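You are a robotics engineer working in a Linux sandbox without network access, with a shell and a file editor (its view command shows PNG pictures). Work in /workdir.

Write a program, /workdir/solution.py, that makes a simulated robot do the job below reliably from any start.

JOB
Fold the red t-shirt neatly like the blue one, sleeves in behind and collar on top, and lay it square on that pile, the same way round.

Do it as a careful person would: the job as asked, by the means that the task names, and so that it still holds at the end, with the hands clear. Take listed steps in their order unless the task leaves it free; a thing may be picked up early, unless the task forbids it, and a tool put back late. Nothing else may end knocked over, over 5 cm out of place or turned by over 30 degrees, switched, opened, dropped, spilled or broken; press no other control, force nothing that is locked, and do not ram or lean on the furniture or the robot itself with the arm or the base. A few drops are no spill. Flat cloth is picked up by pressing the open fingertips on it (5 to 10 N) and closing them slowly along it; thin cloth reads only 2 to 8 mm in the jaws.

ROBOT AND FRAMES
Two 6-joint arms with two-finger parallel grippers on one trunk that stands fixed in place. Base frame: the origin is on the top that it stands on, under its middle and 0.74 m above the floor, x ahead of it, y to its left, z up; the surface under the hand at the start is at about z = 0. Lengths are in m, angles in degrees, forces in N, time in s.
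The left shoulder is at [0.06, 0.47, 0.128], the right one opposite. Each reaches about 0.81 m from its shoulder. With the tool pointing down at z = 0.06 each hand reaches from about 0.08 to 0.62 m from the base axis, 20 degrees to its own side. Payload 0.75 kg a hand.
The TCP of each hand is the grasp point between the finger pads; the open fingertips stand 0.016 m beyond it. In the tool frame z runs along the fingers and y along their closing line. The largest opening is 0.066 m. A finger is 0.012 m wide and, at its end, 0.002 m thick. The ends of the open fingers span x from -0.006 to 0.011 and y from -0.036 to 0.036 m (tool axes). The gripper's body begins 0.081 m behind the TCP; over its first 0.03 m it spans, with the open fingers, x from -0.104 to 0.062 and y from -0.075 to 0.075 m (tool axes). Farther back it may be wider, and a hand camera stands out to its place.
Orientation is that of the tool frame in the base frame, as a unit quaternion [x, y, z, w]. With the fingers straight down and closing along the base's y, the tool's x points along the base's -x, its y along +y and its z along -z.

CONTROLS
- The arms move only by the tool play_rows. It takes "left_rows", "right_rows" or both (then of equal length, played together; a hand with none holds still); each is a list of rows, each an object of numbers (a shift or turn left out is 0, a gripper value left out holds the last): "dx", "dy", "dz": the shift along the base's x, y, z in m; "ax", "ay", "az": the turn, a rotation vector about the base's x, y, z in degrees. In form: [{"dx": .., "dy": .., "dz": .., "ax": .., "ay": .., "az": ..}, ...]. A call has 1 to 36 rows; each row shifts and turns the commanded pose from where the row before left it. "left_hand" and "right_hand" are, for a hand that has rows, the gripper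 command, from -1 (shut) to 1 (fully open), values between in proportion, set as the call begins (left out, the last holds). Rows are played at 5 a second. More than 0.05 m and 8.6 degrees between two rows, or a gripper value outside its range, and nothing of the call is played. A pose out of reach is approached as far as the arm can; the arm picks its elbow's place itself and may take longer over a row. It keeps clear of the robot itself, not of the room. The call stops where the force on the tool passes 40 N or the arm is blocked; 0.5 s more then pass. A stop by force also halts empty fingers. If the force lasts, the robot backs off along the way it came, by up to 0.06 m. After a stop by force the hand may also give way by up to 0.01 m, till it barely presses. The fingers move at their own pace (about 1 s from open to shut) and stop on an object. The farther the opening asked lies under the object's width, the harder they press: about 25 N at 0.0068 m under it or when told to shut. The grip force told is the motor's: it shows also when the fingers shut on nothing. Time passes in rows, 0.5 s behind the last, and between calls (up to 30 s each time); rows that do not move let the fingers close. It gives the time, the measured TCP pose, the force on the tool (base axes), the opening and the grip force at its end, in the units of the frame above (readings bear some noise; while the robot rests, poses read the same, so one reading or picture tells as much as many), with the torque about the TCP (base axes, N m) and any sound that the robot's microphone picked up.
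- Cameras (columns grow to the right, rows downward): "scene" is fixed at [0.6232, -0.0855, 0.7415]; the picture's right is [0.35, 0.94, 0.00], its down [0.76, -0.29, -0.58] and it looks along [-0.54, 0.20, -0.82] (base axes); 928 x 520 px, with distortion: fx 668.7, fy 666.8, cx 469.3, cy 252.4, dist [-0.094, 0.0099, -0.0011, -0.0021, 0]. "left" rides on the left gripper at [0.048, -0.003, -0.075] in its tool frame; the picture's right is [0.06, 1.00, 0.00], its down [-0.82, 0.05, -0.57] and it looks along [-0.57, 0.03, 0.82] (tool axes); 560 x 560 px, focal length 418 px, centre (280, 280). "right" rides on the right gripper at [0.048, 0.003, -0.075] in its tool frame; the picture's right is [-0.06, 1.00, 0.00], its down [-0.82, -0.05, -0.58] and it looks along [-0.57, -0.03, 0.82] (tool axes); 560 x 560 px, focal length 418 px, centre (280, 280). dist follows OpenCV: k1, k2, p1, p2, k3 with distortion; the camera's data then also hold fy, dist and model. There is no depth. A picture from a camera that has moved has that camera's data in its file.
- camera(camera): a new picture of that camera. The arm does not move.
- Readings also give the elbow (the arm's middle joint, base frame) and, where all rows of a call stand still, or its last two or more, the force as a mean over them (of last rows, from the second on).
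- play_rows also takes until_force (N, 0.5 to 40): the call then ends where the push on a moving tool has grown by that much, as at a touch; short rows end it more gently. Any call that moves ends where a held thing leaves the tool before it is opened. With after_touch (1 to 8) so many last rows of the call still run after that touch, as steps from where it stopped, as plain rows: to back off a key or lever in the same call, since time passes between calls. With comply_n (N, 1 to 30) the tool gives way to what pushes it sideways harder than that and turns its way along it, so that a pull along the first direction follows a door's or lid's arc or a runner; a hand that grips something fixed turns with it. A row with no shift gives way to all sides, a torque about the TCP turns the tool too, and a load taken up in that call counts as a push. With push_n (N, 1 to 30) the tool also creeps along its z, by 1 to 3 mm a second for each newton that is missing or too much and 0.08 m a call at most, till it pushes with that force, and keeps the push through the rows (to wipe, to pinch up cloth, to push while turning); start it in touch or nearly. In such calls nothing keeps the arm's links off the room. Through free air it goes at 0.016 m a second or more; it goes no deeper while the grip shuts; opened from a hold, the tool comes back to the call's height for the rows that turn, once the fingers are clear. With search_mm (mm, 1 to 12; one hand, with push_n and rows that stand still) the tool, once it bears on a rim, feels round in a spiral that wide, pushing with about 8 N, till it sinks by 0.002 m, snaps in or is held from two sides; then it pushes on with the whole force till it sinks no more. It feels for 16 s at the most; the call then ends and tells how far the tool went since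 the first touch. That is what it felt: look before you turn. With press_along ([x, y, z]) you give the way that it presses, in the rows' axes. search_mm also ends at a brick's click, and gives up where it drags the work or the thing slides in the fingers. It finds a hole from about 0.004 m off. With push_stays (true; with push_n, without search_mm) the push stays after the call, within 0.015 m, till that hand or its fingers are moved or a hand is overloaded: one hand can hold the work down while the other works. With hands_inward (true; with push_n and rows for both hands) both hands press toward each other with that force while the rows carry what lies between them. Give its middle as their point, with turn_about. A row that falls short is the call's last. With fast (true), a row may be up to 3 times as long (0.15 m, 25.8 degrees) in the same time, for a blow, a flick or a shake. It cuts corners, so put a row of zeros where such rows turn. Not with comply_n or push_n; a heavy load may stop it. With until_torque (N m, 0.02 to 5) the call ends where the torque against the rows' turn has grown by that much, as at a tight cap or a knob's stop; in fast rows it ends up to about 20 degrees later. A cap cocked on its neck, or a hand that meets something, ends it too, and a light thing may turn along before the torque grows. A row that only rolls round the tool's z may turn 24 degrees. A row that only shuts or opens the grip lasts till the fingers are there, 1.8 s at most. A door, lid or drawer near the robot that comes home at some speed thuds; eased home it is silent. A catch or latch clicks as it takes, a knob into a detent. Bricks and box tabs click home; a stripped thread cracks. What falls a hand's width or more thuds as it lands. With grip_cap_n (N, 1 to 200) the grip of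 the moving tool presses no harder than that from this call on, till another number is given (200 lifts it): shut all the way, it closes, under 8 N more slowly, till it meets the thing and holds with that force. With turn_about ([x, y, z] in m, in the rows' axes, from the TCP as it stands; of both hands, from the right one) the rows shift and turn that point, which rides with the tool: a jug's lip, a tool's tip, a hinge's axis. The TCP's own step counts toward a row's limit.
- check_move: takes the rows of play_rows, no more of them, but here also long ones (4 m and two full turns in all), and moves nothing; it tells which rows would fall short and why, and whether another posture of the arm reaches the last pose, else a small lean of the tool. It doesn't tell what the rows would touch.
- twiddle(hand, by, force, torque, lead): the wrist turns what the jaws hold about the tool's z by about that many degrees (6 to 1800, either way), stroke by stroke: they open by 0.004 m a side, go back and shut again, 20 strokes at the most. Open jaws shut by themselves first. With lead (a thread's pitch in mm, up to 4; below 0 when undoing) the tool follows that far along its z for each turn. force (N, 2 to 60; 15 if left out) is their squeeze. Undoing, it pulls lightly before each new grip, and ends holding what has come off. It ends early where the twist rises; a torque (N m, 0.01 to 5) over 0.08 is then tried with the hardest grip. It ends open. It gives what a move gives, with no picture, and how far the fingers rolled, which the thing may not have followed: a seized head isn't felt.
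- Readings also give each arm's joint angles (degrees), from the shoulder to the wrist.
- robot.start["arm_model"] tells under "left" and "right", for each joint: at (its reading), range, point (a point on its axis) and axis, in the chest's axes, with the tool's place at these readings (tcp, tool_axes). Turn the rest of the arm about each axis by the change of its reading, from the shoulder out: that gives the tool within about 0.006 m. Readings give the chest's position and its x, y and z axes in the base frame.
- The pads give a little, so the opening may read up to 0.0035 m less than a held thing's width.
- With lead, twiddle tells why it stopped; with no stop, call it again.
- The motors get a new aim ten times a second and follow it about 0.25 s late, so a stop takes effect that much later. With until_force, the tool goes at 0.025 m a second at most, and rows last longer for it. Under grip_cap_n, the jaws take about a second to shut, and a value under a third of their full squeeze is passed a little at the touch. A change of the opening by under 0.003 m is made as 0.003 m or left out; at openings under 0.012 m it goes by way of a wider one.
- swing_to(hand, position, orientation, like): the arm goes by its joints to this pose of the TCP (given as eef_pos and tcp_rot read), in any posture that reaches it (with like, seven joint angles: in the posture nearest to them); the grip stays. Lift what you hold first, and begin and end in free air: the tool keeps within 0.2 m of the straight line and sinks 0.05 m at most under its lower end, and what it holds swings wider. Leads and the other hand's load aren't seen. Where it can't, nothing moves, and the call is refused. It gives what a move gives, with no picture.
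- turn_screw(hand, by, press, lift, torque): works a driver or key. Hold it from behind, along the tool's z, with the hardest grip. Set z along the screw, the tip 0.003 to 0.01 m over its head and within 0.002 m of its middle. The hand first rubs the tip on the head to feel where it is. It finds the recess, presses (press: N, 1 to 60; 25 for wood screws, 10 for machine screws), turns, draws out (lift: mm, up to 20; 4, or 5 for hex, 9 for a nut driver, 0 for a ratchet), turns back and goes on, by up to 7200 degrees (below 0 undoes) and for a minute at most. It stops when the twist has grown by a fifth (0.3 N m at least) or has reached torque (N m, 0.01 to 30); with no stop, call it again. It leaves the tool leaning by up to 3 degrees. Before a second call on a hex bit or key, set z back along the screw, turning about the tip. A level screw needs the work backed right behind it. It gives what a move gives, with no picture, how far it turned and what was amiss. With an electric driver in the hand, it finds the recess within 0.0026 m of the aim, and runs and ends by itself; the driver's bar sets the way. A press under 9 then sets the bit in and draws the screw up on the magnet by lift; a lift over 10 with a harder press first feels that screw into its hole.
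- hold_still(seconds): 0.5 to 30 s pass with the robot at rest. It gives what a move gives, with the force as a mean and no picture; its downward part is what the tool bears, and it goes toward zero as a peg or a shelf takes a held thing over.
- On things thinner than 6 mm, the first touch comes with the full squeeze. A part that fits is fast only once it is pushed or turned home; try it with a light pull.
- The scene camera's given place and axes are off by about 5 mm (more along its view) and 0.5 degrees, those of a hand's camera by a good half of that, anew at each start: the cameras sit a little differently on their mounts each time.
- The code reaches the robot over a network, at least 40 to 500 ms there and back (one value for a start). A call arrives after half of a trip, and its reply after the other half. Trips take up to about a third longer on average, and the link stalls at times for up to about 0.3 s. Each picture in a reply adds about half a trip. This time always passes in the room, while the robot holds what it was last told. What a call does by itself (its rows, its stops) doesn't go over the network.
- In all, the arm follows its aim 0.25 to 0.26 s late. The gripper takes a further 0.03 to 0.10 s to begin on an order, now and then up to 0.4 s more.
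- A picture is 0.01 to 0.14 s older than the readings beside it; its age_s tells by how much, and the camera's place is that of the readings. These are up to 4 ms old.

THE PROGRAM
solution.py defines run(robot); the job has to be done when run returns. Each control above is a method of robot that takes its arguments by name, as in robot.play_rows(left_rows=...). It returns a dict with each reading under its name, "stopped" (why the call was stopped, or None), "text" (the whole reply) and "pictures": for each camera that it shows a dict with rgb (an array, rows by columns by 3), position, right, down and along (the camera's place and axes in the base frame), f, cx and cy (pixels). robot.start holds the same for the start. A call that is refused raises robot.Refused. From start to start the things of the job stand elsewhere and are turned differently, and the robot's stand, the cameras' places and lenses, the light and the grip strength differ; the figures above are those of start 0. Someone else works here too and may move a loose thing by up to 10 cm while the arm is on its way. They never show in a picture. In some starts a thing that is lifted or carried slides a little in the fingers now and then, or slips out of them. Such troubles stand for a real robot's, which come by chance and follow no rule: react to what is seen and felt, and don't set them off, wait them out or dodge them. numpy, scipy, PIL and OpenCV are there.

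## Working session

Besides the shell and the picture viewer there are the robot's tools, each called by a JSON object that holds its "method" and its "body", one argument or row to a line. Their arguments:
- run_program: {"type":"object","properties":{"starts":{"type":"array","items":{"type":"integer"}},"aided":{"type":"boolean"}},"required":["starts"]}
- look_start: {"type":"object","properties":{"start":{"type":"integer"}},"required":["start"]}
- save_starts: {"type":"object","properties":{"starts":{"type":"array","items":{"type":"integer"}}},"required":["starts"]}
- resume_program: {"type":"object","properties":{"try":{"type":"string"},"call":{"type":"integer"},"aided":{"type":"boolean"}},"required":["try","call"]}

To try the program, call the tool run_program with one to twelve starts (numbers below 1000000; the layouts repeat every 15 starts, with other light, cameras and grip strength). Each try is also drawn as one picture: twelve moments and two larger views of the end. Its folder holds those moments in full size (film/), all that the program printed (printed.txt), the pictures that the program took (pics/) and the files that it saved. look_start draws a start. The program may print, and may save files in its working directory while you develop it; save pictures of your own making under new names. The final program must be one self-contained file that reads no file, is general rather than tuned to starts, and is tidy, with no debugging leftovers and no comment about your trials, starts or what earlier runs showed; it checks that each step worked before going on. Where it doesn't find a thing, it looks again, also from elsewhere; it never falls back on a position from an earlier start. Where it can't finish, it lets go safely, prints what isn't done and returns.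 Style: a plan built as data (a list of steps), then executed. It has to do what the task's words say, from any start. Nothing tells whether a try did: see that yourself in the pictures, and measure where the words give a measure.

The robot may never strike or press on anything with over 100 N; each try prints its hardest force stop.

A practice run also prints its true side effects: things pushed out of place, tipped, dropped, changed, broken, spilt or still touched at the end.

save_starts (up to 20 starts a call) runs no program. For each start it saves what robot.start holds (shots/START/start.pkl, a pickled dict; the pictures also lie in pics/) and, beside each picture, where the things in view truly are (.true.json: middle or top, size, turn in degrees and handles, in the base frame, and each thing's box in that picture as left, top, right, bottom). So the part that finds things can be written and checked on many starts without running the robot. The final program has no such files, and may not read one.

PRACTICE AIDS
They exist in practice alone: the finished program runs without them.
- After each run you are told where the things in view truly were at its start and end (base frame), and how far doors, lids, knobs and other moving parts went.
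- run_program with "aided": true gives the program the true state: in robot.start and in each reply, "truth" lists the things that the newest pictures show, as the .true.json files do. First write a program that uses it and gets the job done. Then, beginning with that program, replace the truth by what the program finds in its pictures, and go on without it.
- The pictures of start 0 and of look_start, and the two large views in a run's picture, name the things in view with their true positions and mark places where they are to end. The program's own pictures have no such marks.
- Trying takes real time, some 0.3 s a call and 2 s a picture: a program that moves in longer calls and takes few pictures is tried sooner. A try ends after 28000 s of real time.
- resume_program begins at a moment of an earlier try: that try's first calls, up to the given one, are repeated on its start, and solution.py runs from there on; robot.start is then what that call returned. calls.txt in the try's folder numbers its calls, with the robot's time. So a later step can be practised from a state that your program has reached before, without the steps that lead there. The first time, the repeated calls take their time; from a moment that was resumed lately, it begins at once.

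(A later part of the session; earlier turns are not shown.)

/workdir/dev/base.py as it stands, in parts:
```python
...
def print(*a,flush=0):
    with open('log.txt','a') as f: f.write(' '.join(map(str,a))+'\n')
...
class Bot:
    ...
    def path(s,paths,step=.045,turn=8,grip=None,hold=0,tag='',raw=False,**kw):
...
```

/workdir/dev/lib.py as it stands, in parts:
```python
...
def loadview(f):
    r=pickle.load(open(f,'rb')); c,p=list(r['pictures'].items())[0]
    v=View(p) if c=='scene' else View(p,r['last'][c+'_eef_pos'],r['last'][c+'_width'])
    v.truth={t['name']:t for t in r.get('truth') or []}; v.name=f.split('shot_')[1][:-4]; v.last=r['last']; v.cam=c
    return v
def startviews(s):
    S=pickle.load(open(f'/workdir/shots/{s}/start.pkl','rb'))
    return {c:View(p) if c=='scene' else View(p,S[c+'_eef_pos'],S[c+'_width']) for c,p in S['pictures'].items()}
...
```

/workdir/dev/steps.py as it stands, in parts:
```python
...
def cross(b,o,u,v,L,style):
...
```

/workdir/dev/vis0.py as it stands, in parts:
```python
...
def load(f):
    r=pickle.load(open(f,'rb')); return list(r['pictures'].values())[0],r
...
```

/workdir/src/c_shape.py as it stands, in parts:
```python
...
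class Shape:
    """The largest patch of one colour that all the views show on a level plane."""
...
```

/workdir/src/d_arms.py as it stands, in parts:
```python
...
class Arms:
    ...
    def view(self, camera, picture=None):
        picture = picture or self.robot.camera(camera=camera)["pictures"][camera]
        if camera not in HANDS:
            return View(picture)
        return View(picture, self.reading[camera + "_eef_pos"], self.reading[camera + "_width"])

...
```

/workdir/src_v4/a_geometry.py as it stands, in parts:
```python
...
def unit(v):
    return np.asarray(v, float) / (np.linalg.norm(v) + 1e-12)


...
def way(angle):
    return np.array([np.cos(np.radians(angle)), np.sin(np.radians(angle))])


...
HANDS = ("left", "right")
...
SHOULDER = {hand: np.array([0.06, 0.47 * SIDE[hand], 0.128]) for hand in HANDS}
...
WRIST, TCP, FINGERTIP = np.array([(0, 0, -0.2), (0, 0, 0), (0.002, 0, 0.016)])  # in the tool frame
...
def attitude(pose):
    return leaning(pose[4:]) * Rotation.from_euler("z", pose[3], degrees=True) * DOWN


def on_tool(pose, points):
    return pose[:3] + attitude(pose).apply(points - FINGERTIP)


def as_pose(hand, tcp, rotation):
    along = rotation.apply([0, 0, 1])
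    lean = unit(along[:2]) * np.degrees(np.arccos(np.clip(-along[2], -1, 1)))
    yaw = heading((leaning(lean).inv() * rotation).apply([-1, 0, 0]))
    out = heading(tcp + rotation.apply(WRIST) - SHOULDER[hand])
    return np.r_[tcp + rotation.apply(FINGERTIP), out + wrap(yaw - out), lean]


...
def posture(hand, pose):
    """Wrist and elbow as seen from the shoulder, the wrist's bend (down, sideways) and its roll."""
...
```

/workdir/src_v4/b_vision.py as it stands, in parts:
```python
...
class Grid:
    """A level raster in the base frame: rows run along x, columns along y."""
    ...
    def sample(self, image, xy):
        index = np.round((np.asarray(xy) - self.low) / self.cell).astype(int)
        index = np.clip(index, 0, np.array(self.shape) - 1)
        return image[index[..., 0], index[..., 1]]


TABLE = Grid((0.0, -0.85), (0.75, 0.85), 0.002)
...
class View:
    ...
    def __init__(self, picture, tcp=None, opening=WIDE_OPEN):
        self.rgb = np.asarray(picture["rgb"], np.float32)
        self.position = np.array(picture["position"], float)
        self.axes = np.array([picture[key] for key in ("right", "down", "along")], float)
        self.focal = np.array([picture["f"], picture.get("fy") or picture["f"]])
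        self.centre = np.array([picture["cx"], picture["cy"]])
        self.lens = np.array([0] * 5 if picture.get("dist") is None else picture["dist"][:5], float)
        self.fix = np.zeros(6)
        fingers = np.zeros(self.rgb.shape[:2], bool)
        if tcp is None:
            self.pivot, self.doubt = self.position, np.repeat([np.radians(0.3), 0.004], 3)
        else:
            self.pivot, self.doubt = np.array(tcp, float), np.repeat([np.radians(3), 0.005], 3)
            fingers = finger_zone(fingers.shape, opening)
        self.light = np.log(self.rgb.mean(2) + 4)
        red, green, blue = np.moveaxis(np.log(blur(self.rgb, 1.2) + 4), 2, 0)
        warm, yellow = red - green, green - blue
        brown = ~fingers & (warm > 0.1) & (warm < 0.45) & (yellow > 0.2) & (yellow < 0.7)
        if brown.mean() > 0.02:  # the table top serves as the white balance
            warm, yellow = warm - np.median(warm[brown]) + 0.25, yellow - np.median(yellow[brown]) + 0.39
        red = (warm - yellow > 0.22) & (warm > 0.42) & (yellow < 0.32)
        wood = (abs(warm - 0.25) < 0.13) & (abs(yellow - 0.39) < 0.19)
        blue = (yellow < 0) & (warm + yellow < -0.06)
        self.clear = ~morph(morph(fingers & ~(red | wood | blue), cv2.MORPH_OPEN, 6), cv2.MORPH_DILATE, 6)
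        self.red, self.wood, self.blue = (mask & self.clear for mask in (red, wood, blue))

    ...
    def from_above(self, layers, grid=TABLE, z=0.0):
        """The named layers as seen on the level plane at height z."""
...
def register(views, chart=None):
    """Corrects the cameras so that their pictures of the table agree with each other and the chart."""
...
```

View /workdir/pics/m.png

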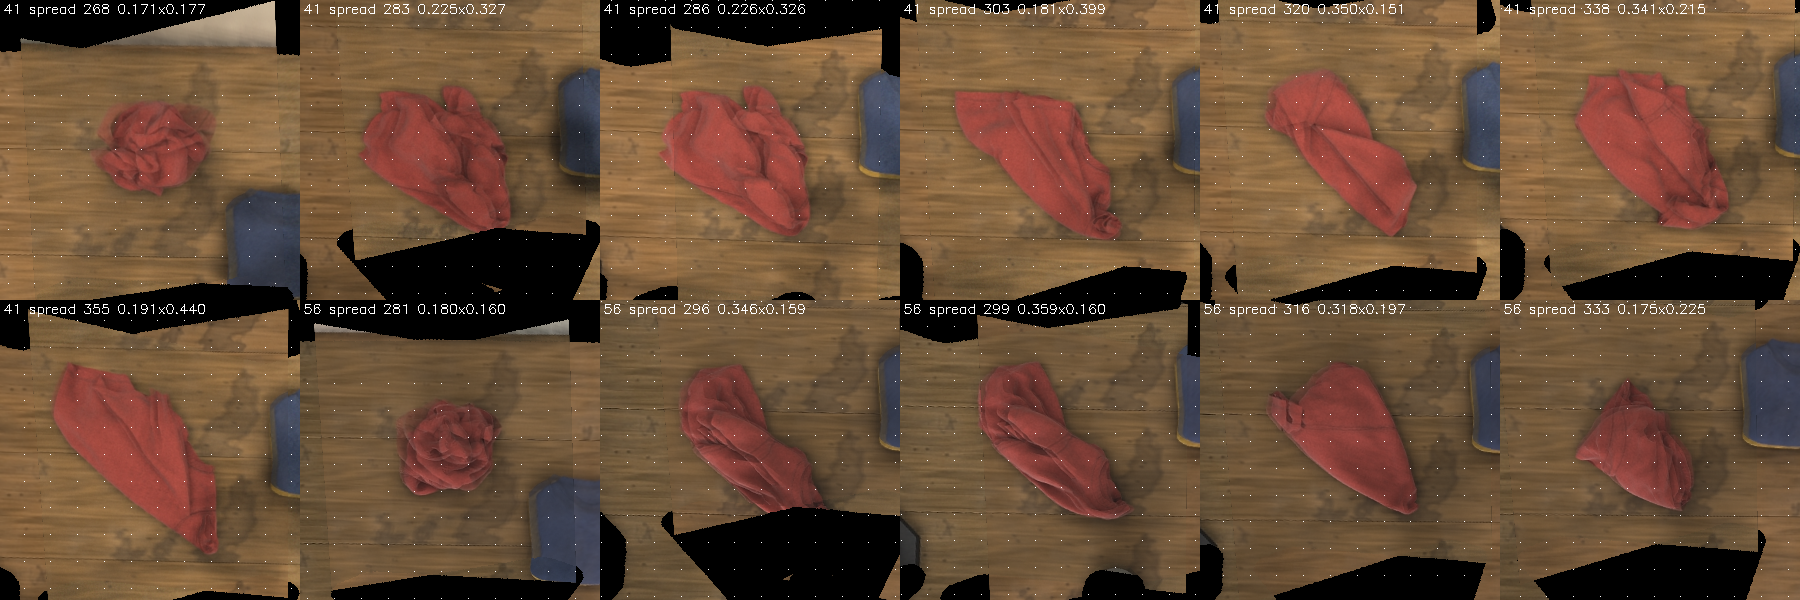

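```bash
cd /workdir/dev; cat lib.py; cat cross.py | head -12; cat > near.py <<'E'
from lib import *
import re
tag=sys.argv[1]
for run in sys.argv[2:]:
 for D in sorted(glob.glob('/workdir/runs/%03d_*'%int(run))):
    L=[l for l in open(D+'/log.txt') if f'] {tag} #' in l and ' F ' in l]
    o=[]
    for f in sorted(glob.glob(f'{D}/shot_*_near{tag}.pkl'))[:2]:
        n=int(f.split('shot_')[1][:3]); h=f.split('_')[-2][0]; v=loadview(f)
        R=[(np.array(m[0].split(),float),np.array(m[1].split(),float),float(m[2])) for l in L if int(l.split('#')[1].split()[0])>n for m in re.findall(r' %s \[([^\]]*)\] \[([^\]]*)\] e \[[^\]]*\] F \[[^\]]*\] w([-\d.]+)'%h,l)]
        k=[i for i,r in enumerate(R) if r[2]<12][0]; p,a,_=R[k-1]; w=R[k][2]
        g=Grid(p[:2]-.06,p[:2]+.06,.001); red,clear=v.from_above(('red','clear'),g,.004)
        c=way(a[0]+90); c*=np.sign(c[0])*(1 if tag=='layflat' else -1); s=way(a[0]); s*=np.sign(s[1])*(1 if h=='l' else -1)
        def d(u,off):
            t=np.arange(-.02,.05,.001); m=g.sample(red,p[:2]+off+t[:,None]*u); return 1000*t[m].max() if m.any() else -99
        o.append('%s depth %3d inset %3d shift %3d z%2d w%.1f'%(h,d(c,-s*.01),d(s,-c*.01),1000*(R[k][0]-p)[:2]@c,1000*p[2],w))
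    print(D[-2:],' | '.join(o))
E
python3 near.py layflat 17 18; python3 near.py foldacross 17 18
```

```text
import glob,pickle,sys,time,json
for _f in sorted(glob.glob('/workdir/src/*.py')): exec(compile(open(_f).read(),_f,'exec'))
np.set_printoptions(precision=3,suppress=True,linewidth=170)
def loadview(f):
    r=pickle.load(open(f,'rb')); c,p=list(r['pictures'].items())[0]
    v=View(p) if c=='scene' else View(p,r['last'][c+'_eef_pos'],r['last'][c+'_width'])
    v.truth={t['name']:t for t in r.get('truth') or []}; v.name=f.split('shot_')[1][:-4]; v.last=r['last']; v.cam=c
    return v
def startviews(s):
    S=pickle.load(open(f'/workdir/shots/{s}/start.pkl','rb'))
    return {c:View(p) if c=='scene' else View(p,S[c+'_eef_pos'],S[c+'_width']) for c,p in S['pictures'].items()}
def show(ims,cols,labels=None,flip=True,scale=1):
    o=[]
    for k,i in enumerate(ims):
        i=np.clip(i,0,255).astype(np.uint8)
        if i.ndim==2: i=np.dstack([i]*3)
        i=np.ascontiguousarray(i[::-1,::-1] if flip else i)
        if scale!=1: i=cv2.resize(i,None,fx=scale,fy=scale,interpolation=cv2.INTER_AREA if scale<1 else cv2.INTER_CUBIC)
        if labels: cv2.putText(i,labels[k],(3,13),0,.45,(255,255,255),1)
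        o.append(i)
    while len(o)%cols: o.append(o[0]*0)
    cv2.imwrite('/workdir/pics/m.png',np.vstack([np.hstack(o[i:i+cols]) for i in range(0,len(o),cols)])[...,::-1])
def dot(im,g,xy,col=(0,255,0),r=2):
    p=(np.array(xy)[:2]-g.low)/g.cell; cv2.circle(im,(int(round(p[1])),int(round(p[0]))),r,col,-1)
def note(*a): pass
import re,glob,sys,ast,numpy as np
np.set_printoptions(precision=0,suppress=True)
def truths(L,tag): return [ast.literal_eval(l[l.index('{'):]) for l in L if f'] {tag} #' in l and 'truth' in l]
def rows(L,tag):
    return [{h:(np.array(p.split(),float),np.array(a.split(),float),float(w)) for h,p,a,w in re.findall(r' ([lr]) \[([^\]]*)\] \[([^\]]*)\] e \[[^\]]*\] F \[[^\]]*\] w([-\d.]+)',l)} for l in L if f'] {tag} #' in l and 'truth' not in l]
def neat(L,tag): return [np.array(re.search(r'\[([^\]]*)\]',l[l.index('neat'):]).group(1).split(),float) for l in L if f'] {tag} neat' in l]
if __name__=='__main__':
  for D in sorted(glob.glob('/workdir/runs/%03d_*'%int(sys.argv[1]))):
    L=open(D+'/log.txt').read().split('\n')
    try:
        a=truths(L,'turnlengthwise')[0]; b=truths(L,'foldacross')[0]; R=[r for r in rows(L,'foldacross') if len(r)==2 and r['l'][2]<15]
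    except IndexError: continue
15 l depth  10 inset  29 shift   1 z 3 w3.8 | r depth   6 inset   1 shift  -1 z 6 w2.9
16 l depth  13 inset  14 shift   1 z 1 w3.2 | r depth  20 inset  13 shift   0 z 3 w3.2
17 l depth   6 inset  15 shift  -2 z 3 w3.0 | r depth   8 inset  16 shift   0 z 5 w3.5
18 l depth  12 inset  15 shift  -2 z 3 w3.7 | r depth  18 inset  20 shift   0 z 3 w3.5
19 l depth   9 inset  19 shift  -3 z 0 w3.4 | r depth   3 inset   9 shift   0 z 6 w2.7
21 l depth   5 inset  21 shift   0 z 2 w3.9 | r depth   0 inset  23 shift   0 z 3 w2.4
22 l depth   1 inset  20 shift  -1 z 6 w3.7 | r depth   5 inset  24 shift   0 z 1 w2.9
23 l depth   6 inset  11 shift  -1 z 6 w3.0 | r depth  13 inset  27 shift   0 z 2 w3.3
25 l depth  29 inset  11 shift   0 z 1 w3.5 | r depth  19 inset  20 shift  -1 z 2 w3.0
26 l depth   7 inset  25 shift   0 z 5 w2.2 | r depth  -4 inset   6 shift  -4 z 7 w2.2
27 l depth  11 inset  20 shift  -1 z 4 w4.0 | r depth  12 inset  18 shift   0 z 2 w3.0
29 l depth   5 inset  21 shift   0 z 4 w3.1 | r depth  10 inset  28 shift  -6 z-3 w2.5
30 l depth   7 inset  23 shift  -2 z 4 w3.1 | r depth   2 inset   7 shift  -1 z 7 w2.5
31 l depth  12 inset  19 shift  -4 z 1 w3.3 | r depth  15 inset  18 shift   0 z 3 w3.1
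32 l depth   6 inset  24 shift  -1 z 4 w4.0 | r depth  14 inset  19 shift   0 z 5 w4.0
33 l depth   6 inset   9 shift  -3 z 3 w3.5 | r depth   4 inset  12 shift   1 z 3 w3.5
35 l depth  10 inset  17 shift  -7 z-1 w3.2 | r depth  12 inset  15 shift   1 z 3 w3.4
36 l depth  19 inset  12 shift   0 z 2 w3.8 | r depth  17 inset  31 shift   0 z 3 w4.2
37 l depth  10 inset  15 shift  -1 z 5 w3.4 | r depth  16 inset  24 shift   1 z 1 w4.1
39 l depth  15 inset  23 shift  -1 z 1 w3.4 | r depth  13 inset   6 shift  -1 z 6 w4.2
40 l depth  11 inset   9 shift   0 z 0 w3.2 | r depth   7 inset  15 shift  -2 z 2 w2.6
41 l depth   2 inset  23 shift   0 z 5 w2.2 | r depth   5 inset   5 shift   0 z 7 w2.5
43 l depth  12 inset  17 shift  -3 z 1 w3.5 | r depth  12 inset  14 shift   0 z 5 w3.5
56 l depth   4 inset  20 shift  -2 z 5 w1.5 | r depth  -2 inset   5 shift  -5 z 8 w2.2
15 l depth  25 inset  23 shift  -1 z 4 w4.7 | r depth  19 inset  14 shift  -3 z 9 w4.4
16 l depth  21 inset   7 shift  -3 z10 w6.3 | r depth  21 inset  15 shift   0 z 9 w5.3
17 l depth  20 inset  19 shift  -2 z 9 w2.9 | r depth  21 inset  23 shift   2 z 4 w2.6
18 l depth  20 inset  14 shift  -3 z 8 w4.3 | r depth  29 inset  24 shift  -2 z 5 w3.7
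19 l depth  24 inset  17 shift   1 z 7 w4.2 | r depth  40 inset  23 shift  -4 z 5 w5.8
21 l depth  34 inset  23 shift  -2 z 7 w3.9 | r depth  38 inset  24 shift  -3 z 4 w4.5
22 l depth  37 inset  20 shift  -2 z 7 w4.0 | r depth  22 inset  21 shift  -2 z 3 w2.4
23 l depth  17 inset  13 shift  -4 z 9 w4.1 | r depth  23 inset  24 shift   0 z 7 w5.9
25 l depth  10 inset  -3 shift   0 z 7 w0.0 | r depth  32 inset   8 shift  -2 z 8 w7.0
26 l depth  25 inset  31 shift  -1 z 2 w3.7 | r depth  39 inset  21 shift  -4 z 7 w7.0
27 l depth  29 inset  23 shift  -1 z 4 w4.3 | r depth  30 inset  24 shift  -1 z 7 w8.3
29 l depth  34 inset  23 shift  -3 z 7 w3.1 | r depth  32 inset  23 shift   0 z-2 w3.7
30 l depth  24 inset  23 shift  -3 z 4 w6.2 | r depth  33 inset  15 shift  -2 z 9 w6.8
31 l depth  20 inset  12 shift  -3 z10 w3.7 | r depth  27 inset  19 shift   0 z 9 w3.3
32 l depth  20 inset  21 shift  -3 z 9 w3.1 | r depth  22 inset  26 shift   0 z 5 w4.3
33 l depth  33 inset  17 shift  -1 z 9 w4.6 | r depth  31 inset  18 shift   0 z 5 w4.9
35 l depth  21 inset  16 shift   0 z 4 w3.4 | r depth  29 inset  20 shift  -1 z 7 w3.2
36 l depth  21 inset  12 shift  -2 z 8 w2.5 | r depth  16 inset  21 shift  -2 z 5 w4.6
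37 l depth  26 inset   8 shift  -2 z 8 w2.9 | r depth  12 inset  23 shift  -2 z 3 w3.1
39 l depth  26 inset  22 shift   0 z 5 w6.4 | r depth  23 inset  17 shift  -1 z10 w5.0
40 l depth  25 inset   3 shift   0 z11 w7.0 | r depth  28 inset  15 shift   0 z 9 w4.6
41 l depth  22 inset  26 shift  -3 z 3 w3.4 | r depth  23 inset  10 shift  -4 z 9 w5.0
43 l depth  15 inset  18 shift   0 z 7 w2.2 | r depth  30 inset  27 shift  -2 z 7 w6.2
56 l depth  13 inset  24 shift  -2 z 2 w3.6 | r depth  22 inset  16 shift  -7 z 9 w3.6
```

```bash
cd /workdir/dev; cat > replay.py <<'E'
# replays the registration of a try; caches camera fixes
from lib import *
import os
def fixes(D):
    c=D+'/fixes.pk'
    if os.path.exists(c): return pickle.load(open(c,'rb'))
    fs=[f for f in sorted(glob.glob(D+'/shot_*.pkl')) if '_near' not in f and '_end' not in f]
    G=[]
    for f in fs:
        n=int(f.split('shot_')[1][:3])
        if 'returnpile' in f or 'clearbench' in f: break
        if G and n==G[-1][-1][0]+1: G[-1].append((n,f))
        else: G.append([(n,f)])
    grain,cover=np.zeros((2,*TABLE.shape),np.float32); out=[]
    for g in G:
        V=[loadview(f) for n,f in g]
        for v,t in zip(V,register(V,grain/np.maximum(cover,1) if cover.any() else None)):
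            if t>=20:
                gr=v.grain()*(cover<4); grain+=gr; cover+=gr!=0
        out.append([(n,f,v.fix) for (n,f),v in zip(g,V)])
    pickle.dump(out,open(c,'wb')); return out
if __name__=='__main__':
    cv2.setNumThreads(1)
    for D in sorted(glob.glob('/workdir/runs/%03d_*'%int(sys.argv[1]))): fixes(D)
E
export OMP_NUM_THREADS=1 OPENBLAS_NUM_THREADS=1; time (python3 replay.py 17 & python3 replay.py 18; wait)
python3 - <<'E'
from replay import *
np.set_printoptions(precision=0)
for D in sorted(glob.glob('/workdir/runs/01[78]_*'),key=lambda D:int(D[-2:])%15):
    G=[g for g in fixes(D) if len(g)==2]
    F=np.array([[x[2] for x in g] for g in G])
    print(D[-2:],'shift l',1000*F[:,0,3:].mean(0),'r',1000*F[:,1,3:].mean(0),'sd',1000*F[:,:,3:].std(0).mean(0),'rot l',np.degrees(F[:,0,:3].mean(0)),'r',np.degrees(F[:,1,:3].mean(0)))
E
```

```text
15 shift l [-1. -2.  2.] r [ 4. -0. -3.] sd [1. 1. 0.] rot l [-1. -1.  0.] r [-3. -2.  0.]
30 shift l [-2. -1.  5.] r [ 2.  1. -7.] sd [1. 1. 1.] rot l [-1. -1.  0.] r [-3. -2.  1.]
31 shift l [-1.  8.  3.] r [ 3. -2. -2.] sd [1. 0. 1.] rot l [-1.  3. -0.] r [-0.  2.  0.]
16 shift l [2. 4. 2.] r [-2. -2. -8.] sd [0. 0. 1.] rot l [-1.  3. -1.] r [-0.  2.  0.]
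32 shift l [ 0. -4. -3.] r [-0.  3. -6.] sd [1. 1. 1.] rot l [-0. -1. -1.] r [-1.  0. -2.]
17 shift l [-2.  2.  2.] r [-1.  4. -2.] sd [1. 1. 1.] rot l [-0. -1. -1.] r [-0.  0. -2.]
18 shift l [ 2.  0. -1.] r [-4.  4.  2.] sd [0. 0. 1.] rot l [ 0. -2. -1.] r [ 0. -2.  2.]
33 shift l [ 2. -0.  2.] r [-0. -1.  8.] sd [0. 1. 1.] rot l [ 1. -2. -1.] r [ 1. -2.  2.]
19 shift l [-3.  7. 11.] r [-1.  3.  1.] sd [1. 1. 1.] rot l [-2. -0. -1.] r [-1. -4.  1.]
35 shift l [-2.  5.  7.] r [-6.  1.  1.] sd [0. 0. 1.] rot l [-2.  3.  0.] r [1. 0. 0.]
36 shift l [-3.  5.  6.] r [-4.  2.  7.] sd [1. 1. 1.] rot l [-1. -2. -2.] r [ 2. -2. -1.]
21 shift l [1. 3. 1.] r [-1.  4.  9.] sd [1. 1. 1.] rot l [-1. -1. -1.] r [ 2. -2.  0.]
22 shift l [  6.  -4. -10.] r [-2.  5.  7.] sd [1. 0. 0.] rot l [ 1. -4. -1.] r [ 4.  2. -2.]
37 shift l [ 1. -3. -2.] r [-2. -0. 10.] sd [0. 1. 1.] rot l [ 1. -3. -1.] r [ 4.  2. -2.]
23 shift l [-2.  3. -2.] r [-1.  0.  7.] sd [1. 0. 1.] rot l [ 2. -2. -1.] r [1. 0. 1.]
39 shift l [-2.  5.  9.] r [  4.   1. -12.] sd [2. 1. 1.] rot l [-3.  3.  1.] r [-4. -3.  3.]
25 shift l [ 1.  4. -2.] r [-2. -4.  2.] sd [1. 0. 2.] rot l [-1.  3. -2.] r [0. 0. 1.]
40 shift l [ 1. 10. 11.] r [-5. -3.  5.] sd [0. 1. 1.] rot l [-2.  3. -2.] r [0. 1. 1.]
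41 shift l [-2. -4.  2.] r [ 2.  3. -3.] sd [1. 1. 1.] rot l [-1. -1.  1.] r [-3. -6.  2.]
56 shift l [-0. -4.  8.] r [ 2.  7. -4.] sd [1. 1. 1.] rot l [-1. -1.  2.] r [-3. -6.  2.]
26 shift l [ 2. -5.  6.] r [  2.   0. -10.] sd [1. 1. 1.] rot l [-1. -2.  2.] r [-3. -6.  2.]
27 shift l [ 2. -3.  1.] r [ 1.  3. -0.] sd [0. 0. 1.] rot l [-1.  0.  2.] r [ 1. -1.  1.]
43 shift l [0. 5. 3.] r [ 2. -2. -4.] sd [0. 1. 1.] rot l [ 0.  3. -1.] r [-2. -2.  0.]
29 shift l [ 3.  1. -7.] r [-0.  1. 14.] sd [1. 1. 1.] rot l [ 0.  0. -0.] r [ 5. -2.  2.]
real	2m42.195s
user	4m52.377s
sys	0m7.747s
```

```bash
cd /workdir/dev; cat > servo.py <<'E'
from replay import *
import re
np.set_printoptions(precision=0)
def offset(shape,view,spot):
    coloured,clear=view.from_above((shape.colour,'clear'),z=shape.z)
    near=clear&(np.linalg.norm(TABLE.xy-spot,axis=2)<.08)
    cells,seen=TABLE.xy[near],coloured[near]
    S=np.array(list(itertools.product(np.arange(-.024,.025,.002),repeat=2)))
    cost=(TABLE.sample(shape.mask,cells-S[:,None])!=seen).mean(1)+20*(S**2).sum(1)
    return S[cost.argmin()],cost.min()
if __name__=='__main__':
  R={}
  for D in sorted(glob.glob('/workdir/runs/01[78]_*'),key=lambda D:int(D[-2:])%15):
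    G=[g for g in fixes(D) if len(g)>=2]; o=[]
    for tag,z in (('layflat',.005),('foldfirstside',.005),('foldsecondside',.005),('foldacross',.01),('layonpile',.015)):
        o.append('|')
        for f in sorted(glob.glob(f'{D}/shot_*_near{tag}.pkl'))[:2]:
            n=int(f.split('shot_')[1][:3]); g=[g for g in G if g[0][0]<n][-1]; V=[]
            for _,ff,fix in g[:2]: v=loadview(ff); v.fix=fix; V.append(v)
            v=loadview(f); p=as_pose(v.cam,v.pivot,Rotation.from_quat(v.last[v.cam+'_tcp_rot']))
            s,c=offset(Shape(V,'red',z),v,p[:2]); o.append('%3d,%3d'%tuple(np.round(1000*s))); R[D[-2:],tag,v.cam]=s
    m=re.search(r'waist ([\d.]+) neck ([\d.]+)',open(D+'/log.txt').read())
    print(D[-2:],*o,m.groups())
  pickle.dump(R,open('/tmp/servo.pk','wb'))
E
python3 servo.py
```

```text
15 |   0, 10   2, 12 |   2, 12  -8,  8 |  -2, 12   0, 14 |   2,  8   4,  6 |   2, 10   6,  6 ('0.080', '0.088')
30 |  -2,  4  -2,  8 |   2,  8  -6,  4 |  -4,  6  -6, 10 |   0,  8  -2,  2 |  -2,  4   0,  2 ('0.084', '0.102')
31 |   4,  0   4, -6 |   0, -6   6,  4 |   4,  0   2,  0 |  -4, -8   2, -2 |   4, -4   2, -4 ('0.076', '0.087')
16 |   6,  2   2,  0 |   0, -2   8,  2 |   2,  2   2,  2 |  -4,  2  -2,  4 |   4,  4   0, -8 ('0.080', '0.070')
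32 |  -2,  6  -2, -2 |  -2,  0   2, -6 |  -2,  6  -2,  0 |  -6,  2   0,-10 |  -2,  4   2,  0 ('0.078', '0.085')
17 |   2,  0  -2, -2 |   0, -2   0,-10 |   2,  0  -2,  0 |   0,  0   4,-10 |   0,  0   0, -2 ('0.089', '0.092')
18 |   4, -6   6, -4 |  -2,  0   4,  0 |   4, -4   6,  4 |   0, -6   6, -8 |   6, 10   8,-14 ('0.079', '0.092')
33 |  -4, -4  -4,  4 |  -6, -2  -4, -4 |  -4, -2  -6, 10 |  -6,  0  -2,  0 |  -4,  2  -6, -4 ('0.089', '0.083')
19 |   2,  0   0,  8 |   8,  0  -4, -4 |   0,  2  -2,  8 |   0, -4   2, -8 |   2,  8   2, -6 ('0.091', '0.092')
35 |   2,  8   2,  0 |   6,  0   4,  0 |   2,  8   2,  4 |   2,  4  -2,  0 |   4,  0   2,  4 ('0.080', '0.090')
36 |   6, -4   8,-12 |   2, -8  10,-14 |   6, -4   8,-12 |   4, -4   8,-16 |   6,  8   6, -4 ('0.086', '0.088')
21 |  -2,  4  -6, -6 |   0, -2   4,-10 |  -2, -2  -8, -4 |  -4, 10  -4, -8 |  -6,  2 -10, -4 ('0.080', '0.085')
22 |  -4,  2  -8,-10 | -10,  2   0,-10 |  -4, -2  -4,-14 |  -8,  4  -4,-14 |  -6,  8 -10, -4 ('0.081', '0.085')
37 |   0, -2   0,-12 |  -2,  4   2, -6 |   0, -2   2, -8 |  -2,  4   0,-24 |   0,  8  -4, -6 ('0.076', '0.080')
23 |   0, -8   2, -8 |  -4, -4   6, -4 |  -2, -6   2, -4 |   2, -2   4, -4 |   0,  0   2, -2 ('0.083', '0.084')
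39 |   2,  8   4, 10 |   6,  4  -8, 12 |   2, 10   2, 16 |   2,  2   0,  4 |   0,  2   4, -6 ('0.082', '0.086')
25 |  10, -2   6, -6 |  -2, -8   8,  6 |  10,  0   6, -2 |  -4, -8   2,  0 |   6,  0   6,-10 ('0.073', '0.063')
40 |   2, -4  -4, -2 |   2,-12   4, -2 |   2, -4  -4,  4 |  -6,-18  -4,  2 |   2,  2  -4,  0 ('0.081', '0.080')
41 |  -4,  4  -2, 12 |  -2, 10  -4, -2 |  -4,  6   0, 14 |   2, 14  -2,  4 |  -4,  4   2,  2 ('0.088', '0.113')
56 |  -4,  2  -8, 14 |  -6,  6  -6,  2 |  -8,  0 -10, 12 |   2, 16  -8, -2 |  -4,  4  -6, -4 ('0.094', '0.109')
26 |  -2,  6  -8, 12 |  -4, 10 -10,  8 |  -2,  6 -10, 14 |   4, 14 -10, -4 |   0, 10  -8,  2 ('0.116', '0.092')
27 |   2,  2   2, -6 |   0, 10   4,  0 |   0,  6   2,  0 |   2, 10  -2, -2 |   4,  6  -2,-12 ('0.078', '0.082')
43 |   2,  2  -2,  0 |  -2, -6   0,  0 |   2,  4  -4,  4 |   2, -2   2, -4 |   6,  2  -2, -4 ('0.087', '0.090')
29 |  -2,  4  -2,-12 |  -6,  0   6, -8 |  -2,  4   2,-12 |  -6,  2   0,-12 |   0,  8  -6, -4 ('0.083', '0.083')
```

```bash
cd /workdir/dev; python3 - <<'E'
from replay import *
np.set_printoptions(precision=1)
for s in ('018_start41','018_start37','018_start39'):
    D='/workdir/runs/'+s; print(s); last={}
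    for g in fixes(D):
        for n,f,fix in g:
            c=f.split('_')[-2]
            if c!='right': continue
            r=pickle.load(open(f,'rb'))['last']; q=np.array(r[c+'_joint angles'])
            if c in last and abs(q-last[c]).max()<15: continue
            last[c]=q
            print('  ',c[0],len(g),q.round().astype(int),'base',np.degrees(fix[:3]),'tool',Rotation.from_quat(r[c+'_tcp_rot']).inv().apply(np.degrees(fix[:3])),(1000*fix[3:]).round())
    # start pictures
    S=startviews(int(s[-2:])%15); V=[S[c] for c in ('left','right','scene')]; t=register(V)
    print('  start',t,[np.degrees(v.fix[:3]) for v in V[:2]])
E
```

```text
018_start41
   r 3 [ 48 -20   0  90  48  54 120] base [-2.8 -6.3  2.1] tool [ 0.6 -2.3 -6.7] [ 2.  3. -3.]
   r 1 [ 43 -16   0  80   0  64 164] base [-5.2 -3.7  2.6] tool [-1.6 -1.3 -6.6] [ 5. -0.  5.]
   r 1 [ 59 -15   0  78   0  67 166] base [-4.  -5.   2.6] tool [-1.8 -1.4 -6.5] [5. 2. 3.]
   r 2 [ 53 -18   0  86  43  51 125] base [-2.5 -6.4  2. ] tool [ 0.4 -2.2 -6.8] [ 2.  3. -2.]
   r 2 [ 40 -13   0  76  48  66 120] base [-2.9 -5.7  2.1] tool [ 0.4 -2.6 -6.2] [ 3.  3. -3.]
   r 2 [ 31 -14   0  84  58  65 103] base [-3.3 -5.7  2.2] tool [ 1.3 -2.6 -6.3] [-0.  4. -4.]
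   r 1 [ 57 -17   0  82  -1  64 165] base [-4.4 -4.8  2.6] tool [-1.6 -1.4 -6.6] [6. 2. 4.]
   r 2 [ 29 -16   0  85  58  65 102] base [-3.6 -5.5  2.2] tool [ 1.3 -2.5 -6.3] [-0.  4. -4.]
   r 2 [ 52 -17   0  81  38  59 132] base [-2.6 -6.1  2.1] tool [ 0.  -2.3 -6.6] [ 4.  3. -2.]
  start [29, 66, 95] [array([ 0.4, -2.6,  0.5]), array([-1.7, -1.6,  4.5])]
018_start37
   r 3 [ 13   9   0  40  48 107 128] base [ 3.9  0.9 -2.1] tool [-1.   3.8  2.2] [-3.  1.  9.]
   r 1 [-17  -7   0  65   0  83 164] base [ 3.2 -3.5 -1.4] tool [1.5 2.9 3.7] [-4. -3.  3.]
   r 2 [ 30  -1   0  55  40  91 133] base [ 4.   1.9 -2.1] tool [-0.6  3.9  2.9] [-2.  1. 10.]
   r 2 [ 12  -3   0  66  55  87 105] base [ 4.1  1.3 -2.7] tool [-2.5  3.2  2.9] [-2. -2. 11.]
   r 1 [-11  -7   0  64  -1  84 164] base [ 3.5 -3.1 -1.3] tool [1.6 2.9 3.6] [-3. -2.  4.]
   r 1 [ 39  -5   0  61   3  86 162] base [ 4.7  0.9 -1.4] tool [1.6 3.2 3.5] [-3.  2.  5.]
   r 1 [  39    5    0   43    0  102 -165] base [ 4.3  0.5 -1.2] tool [3.1 1.6 2.9] [-3.  1.  2.]
   r 1 [ 18 -10   0  69   1  77 163] base [ 4.8 -1.  -1.3] tool [1.4 3.  3.9] [-4. -0.  5.]
   r 1 [  59  -15    0   78    4   65 -167] base [ 4.3  2.8 -1.3] tool [2.4 1.9 4.4] [-5.  2.  6.]
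   r 1 [ 45 -17   0  82   3  61 162] base [ 5.   1.5 -1.2] tool [0.9 3.  4.3] [-6.  1.  7.]
   r 2 [ 12  -7   0  71  57  83 103] base [ 4.1  1.5 -2.6] tool [-2.6  3.1  3.1] [-1. -2. 12.]
   r 2 [ 30  -2   0  56  41  89 130] base [ 4.  2. -2.] tool [-0.8  3.8  3. ] [-2.  1. 10.]
  start [0, 45, 45] [array([ 0.,  0., -0.]), array([ 3.5, -2.4, -3. ])]
018_start39
   r 3 [ 30   3   0  48  40  98 137] base [-3.9 -2.3  2.8] tool [ 0.5 -3.9 -3.6] [  5.  -3. -11.]
   r 1 [ -9  -2   0  57   0  91 164] base [-3.8  3.4  2.1] tool [-1.6 -3.3 -4.1] [-2.  1. -5.]
   r 1 [  8  -9   0  67   0  81 165] base [-5.1  1.9  2. ] tool [-1.6 -3.2 -4.6] [-1. -1. -7.]
   r 2 [ 44 -13   0  75  38  69 133] base [-4.2 -3.6  2.7] tool [ 1.  -3.7 -4.8] [  5.   0. -12.]
   r 2 [ 20  -6   0  70  53  81 109] base [-4.5 -2.9  3.2] tool [ 2.4 -3.5 -4.5] [  0.   3. -13.]
   r 1 [  4  -3   0  57   0  91 164] base [-4.5  2.5  2. ] tool [-1.5 -3.3 -4.1] [-1. -1. -6.]
   r 1 [ 42  -7   0  64   3  83 163] base [-5.1 -1.2  2.1] tool [-1.2 -3.3 -4.4] [ 5. -5. -8.]
   r 1 [ 70 -16   0  81   3  62 163] base [-4.3 -3.8  1.9] tool [-0.6 -3.2 -5.1] [10. -3. -8.]
   r 1 [  73  -16    0   81   -3   61 -162] base [-4.5 -3.7  1.7] tool [-2.4 -2.4 -5.1] [10. -2. -6.]
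   r 1 [ 56 -23   0  92   5  46 160] base [-5.4 -3.5  1.6] tool [-0.3 -3.1 -5.9] [  5.   1. -11.]
   r 2 [ 17 -10   0  76  58  78 103] base [-4.7 -3.1  3.1] tool [ 2.7 -3.4 -4.7] [ -1.   6. -13.]
   r 2 [ 37  -9   0  69  41  77 128] base [-4.3 -3.3  2.8] tool [ 1.2 -3.9 -4.5] [  4.   1. -12.]
  start [0, 48, 48] [array([-0.,  0., -0.]), array([-3.3,  2.7,  3.9])]
```

```bash
cd /workdir/dev; ls ../runs/018_start37/pics | head -5; python3 -c "
import pickle,numpy as np
S=pickle.load(open('/workdir/shots/0/start.pkl','rb')); print(S['arm_model']['right'])"
cat > cal.py <<'E'
from servo import *
np.set_printoptions(precision=1)
Z=np.array([0,0,1.])
def jacobian(hand,pose):
    wrist,elbow,_,_=posture(hand,pose)
    level,forearm,tool=unit(np.cross(Z,wrist)),unit(wrist-elbow),attitude(pose).apply(Z)
    axes=np.array([Z,level,level,forearm,unit(np.cross(forearm,tool)),tool])
    levers=on_tool(pose,TCP)-SHOULDER[hand]-[0*Z,0*Z,elbow,wrist,wrist,wrist]
    return np.hstack([axes,np.cross(axes,levers)]).T
def rpose(r,c): return as_pose(c,np.array(r[c+'_eef_pos']),Rotation.from_quat(r[c+'_tcp_rot']))
def model(c,pose):
    """6 x (2*(6 joints+6 mount)+4 gauge)"""
    M=np.zeros((6,28)); 
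    if c=='scene': p=pose
    else:
        k=12*HANDS.index(c); M[:,k:k+6]=jacobian(c,pose); R=attitude(pose).as_matrix(); M[:3,k+6:k+9]=R; M[3:,k+9:k+12]=R; p=on_tool(pose,TCP)
    d=p-(.35,0,0); M[3,24]=M[4,25]=1; M[2,26]=1; M[3:,26]=np.cross(Z,d); M[3:,27]=d
    return M
def data(D):
    c=D+'/cal.pk'
    if os.path.exists(c): return pickle.load(open(c,'rb'))
    o=[]
    for g in fixes(D):
        for n,f,fix in g:
            h=f.split('_')[-2]; r=pickle.load(open(f,'rb'))
            if abs(fix).max()>0: o.append((n,h,np.array(r['pictures'][h]['position']) if h=='scene' else rpose(r['last'],h),fix))
    pickle.dump(o,open(c,'wb')); return o
def fit(obs,pj,noise=(.3,.001)):
    prior=np.r_[np.tile(np.r_[np.radians(pj),np.radians([.2]*3),[.002]*3],2),.05,.05,.1,.1]
    A=[np.diag(1/prior)]; b=[np.zeros(28)]
    for n,h,pose,fix in obs:
        w=1/np.repeat([np.radians(.4),.004] if h=='scene' else [np.radians(noise[0]),noise[1]],3); A.append(model(h,pose)*w[:,None]); b.append(fix*w)
    A=np.vstack(A); b=np.concatenate(b); x=np.linalg.lstsq(A,b,rcond=None)[0]
    res=np.array([fix-model(h,p)@x for n,h,p,fix in obs if h!='scene'])
    return x,res,np.sqrt(np.diag(np.linalg.inv(A.T@A)))
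RUNS=sorted(glob.glob('/workdir/runs/01[78]_*'),key=lambda D:int(D[-2:])%15)
if __name__=='__main__':
  for D in RUNS:
    x,res,sd=fit(data(D),[1,1,1,3,3,3])
    print(D[-2:],'l',np.degrees(x[:6]),'r',np.degrees(x[12:18]),'mount',1000*x[9:12],1000*x[21:24],'g',1000*x[24:28],'res %.2f %.1f'%(np.degrees(res[:,:3].std()),1000*res[:,3:].std()))
  print(np.degrees(sd[:6]),np.degrees(sd[12:18]))
E
python3 cal.py
```

```text
000_left.json
000_left.png
000_right.json
000_right.png
000_scene.json
{'at': [50.32, 7.76, 0.0, 74.68, 0.17, 98.67, 49.9], 'range': [[-175.0, 175.0], [-104.0, 70.0], [0.0, 0.0], [2.0, 178.0], [-175.0, 175.0], [-105.0, 126.0], [-175.0, 175.0]], 'point': [[0.06, -0.47, -0.048], [0.06, -0.47, 0.0], [0.06, -0.47, 0.0], [0.1235, -0.3934, 0.2893], [0.2501, -0.2408, 0.3156], [0.3134, -0.1646, 0.3288], [0.3119, -0.1659, 0.224]], 'axis': [[0.0, 0.0, 1.0], [-0.7696, 0.6385, 0.0], [0.0, 0.0, 0.0], [-0.7696, 0.6385, 0.0], [0.633, 0.7629, 0.1317], [-0.7698, 0.6382, 0.003], [-0.0145, -0.0129, -0.9998]], 'slides': [False, False, False, False, False, False, False], 'tcp': [0.3106, -0.1671, 0.129], 'tool_axes': [[-0.9999, -0.0068, 0.0138], [-0.007, 0.9999, -0.0128], [-0.0137, -0.0129, -0.9998]]}
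15 l [-0.8  0.1 -0.1  0.1 -1.4  0.3] r [ 0.7  0.1 -0.1 -3.2  1.2 -0.7] mount [-2.   0.7  2.8] [ 2.8  3.4 -3.4] g [0.3 4.1 2.1 3.2] res 0.09 0.4
30 l [-0.7 -0.1 -0.3  0.3 -1.3  0.1] r [ 0.8  0.2 -0.2 -3.2  1.2 -0.5] mount [0.9 1.4 1.4] [ 0.4  0.  -2. ] g [ 1.1  4.3  5.4 -0.3] res 0.06 0.3
31 l [ 0.9 -0.1  0.1 -2.3  1.3 -1. ] r [-0.5 -0.1  0.4  0.9  1.1  0.7] mount [-0.9  0.6 -1.9] [-2.2  2.  -2.7] g [2.5 3.4 3.3 1.2] res 0.07 0.5
16 l [ 1.3 -0.1  0.  -2.5  1.5 -0.9] r [-0.4 -0.1  0.5  1.1  1.1  0.8] mount [-1.1 -0.7 -2.5] [-2.9 -1.6  2.9] g [ 2.4 -2.3 -3.  -2.2] res 0.09 0.4
32 l [-0.   0.7 -0.  -1.  -0.3  1.9] r [ 0.9 -0.3  0.3 -2.5 -1.   2.2] mount [-0.3 -1.2  1.6] [-2.   1.   2.7] g [-3.1  0.8 -2.8 -1.3] res 0.12 0.4
17 l [ 0.3  0.4 -0.1 -1.1  0.2  1.6] r [ 0.8 -0.3  0.1 -2.2 -1.1  2.1] mount [ 0.2 -0.5 -1.3] [-1.   0.   2.8] g [-3.8  2.3  1.5  3.5] res 0.09 0.5
18 l [ 0.3  0.3  0.  -0.4  0.4  3. ] r [-0.3  0.1 -0.4  1.2  0.4 -3.4] mount [ 0.4 -1.8  1. ] [0.2 1.3 3.5] g [-2.2  1.  -5.8  0.8] res 0.06 0.5
33 l [ 0.4  0.2 -0.1 -0.4  0.8  2.5] r [-0.3 -0.2 -0.2  1.2  0.2 -2.9] mount [ 0.4 -0.4 -0.8] [ 1.9 -0.   0.7] g [ 2.2 -1.5  5.2  5.2] res 0.06 0.5
19 l [ 1.2 -0.1 -0.2 -3.5 -0.1  2. ] r [ 0.5 -0.2  0.1 -1.9 -0.3 -3.3] mount [ 0.   0.7 -2.3] [ 2.1 -0.2 -0.7] g [-2.   4.  -0.1  1.2] res 0.08 0.4
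35 l [ 1.  -0.6  0.1 -2.4  0.2 -2. ] r [-0.   0.1 -0.2  1.  -0.1 -0.1] mount [-0.7  0.  -2.5] [-0.5 -1.4  2.4] g [-2.2 -2.9 -6.2 -1.1] res 0.07 0.4
36 l [ 1.6  0.1 -0.3 -2.   0.7  3.2] r [ 0.2  0.3  0.2  1.4 -3.  -2.4] mount [-0.2 -0.8 -1.7] [-1.5  2.6 -1.5] g [ -9.4  -2.6 -17.2   2.9] res 0.10 0.5
21 l [ 1.5 -0.1  0.4 -2.   0.2  3.2] r [ 0.3  0.3  0.1  1.  -2.8 -2.2] mount [-2.7  0.2 -0. ] [ 2.6 -0.7 -0.6] g [-3.2 -3.1 -4.8  3.2] res 0.10 0.5
22 l [-0.1  0.4  0.4  1.  -0.7  3.6] r [-0.7 -0.3  0.1  3.1 -2.4  2.6] mount [-1.3 -1.   0.5] [-0.9 -0.8  2.9] g [-1.7 -2.  -6.6 -6.1] res 0.06 0.4
37 l [ 0.   0.1  0.1  0.9 -0.6  2.8] r [-0.9 -0.3  0.2  3.1 -2.3  2.2] mount [ 0.3 -0.7 -0.8] [0.1 2.1 0.7] g [-4.5 -4.1 -8.7 -2.8] res 0.06 0.5
23 l [-0.5  0.   0.2  2.1  0.6  1.3] r [-0.2  0.3 -0.4  1.6  0.2 -0.8] mount [-0.1  0.5 -0.7] [-1.5  2.4 -0.2] g [-1.   0.7 -3.8  9.2] res 0.09 0.3
39 l [ 0.2  0.1 -0.1 -3.2 -1.  -1.8] r [ 0.  -0.1  0.  -2.8  2.8 -3.5] mount [ 0.1  0.4 -0.3] [-0.4  0.8  0.2] g [ 1.6  8.6 11.5 -1.1] res 0.10 0.6
25 l [ 1.8  0.2  0.2 -4.1  2.3  0.1] r [-0.5 -0.1  0.1  1.6  0.9 -0.8] mount [-2.9 -1.1  1.3] [-1.4  0.9 -3.8] g [ 1.3  0.9 -4.7  0. ] res 0.07 0.4
40 l [ 2.2 -0.1 -0.3 -4.3  2.7 -0.4] r [-0.1  0.3 -0.1  1.6  1.1 -0.8] mount [-0.1 -0.8 -4.2] [ 1.2 -2.3 -3.3] g [ 3.5 -1.5 -5.   6.5] res 0.07 0.4
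41 l [-1.5  0.2 -0.7  1.5 -2.2 -0.9] r [ 0.6  0.3 -0.5 -3.1  1.1 -4.5] mount [-0.8  1.5  1.3] [ 3.8  2.4 -2.8] g [-0.6  5.2  6.8 -1.9] res 0.07 0.4
56 l [-1.5  0.2 -0.8  1.4 -2.4 -0.9] r [ 0.7  0.2 -0.2 -3.   1.2 -4.3] mount [ 1.6  1.  -0.1] [4.4 0.4 2.6] g [ 1.   5.2 10.9  1. ] res 0.05 0.4
26 l [-1.4  0.2 -0.8  1.4 -2.4 -0.8] r [ 0.4  0.1  0.1 -3.2  1.1 -4.2] mount [ 0.3 -1.6  0.1] [ 0.2 -1.7  0.1] g [-0.4  3.4 10.   0. ] res 0.06 0.4
27 l [-0.3 -0.3  0.1  1.1 -1.7 -1.8] r [-0.5  0.   0.3  1.6 -0.6 -1.9] mount [ 0.3 -0.4  1.9] [-0.7  1.6  2.3] g [-2.1 -0.1 -0.8 -2.3] res 0.07 0.3
43 l [ 0.6  0.  -0.7 -0.8  2.5 -2.8] r [ 0.8 -0.2  0.3 -1.7  0.1 -1. ] mount [-0.9 -0.5 -2.8] [-2.1 -0.   1.2] g [ 4.2 -2.4 -4.9  3.8] res 0.07 0.5
29 l [ 0.5 -0.1  0.6 -0.4  0.   0.3] r [-1.8 -0.3 -0.1  5.4 -2.  -3.9] mount [-4.1 -0.7 -1.1] [-0.5  1.5  4.4] g [-2.1 -4.1 -5.5 -2.8] res 0.07 0.6
[0.3 0.3 0.5 0.3 0.3 0.4] [0.2 0.2 0.3 0.1 0.2 0.2]
```

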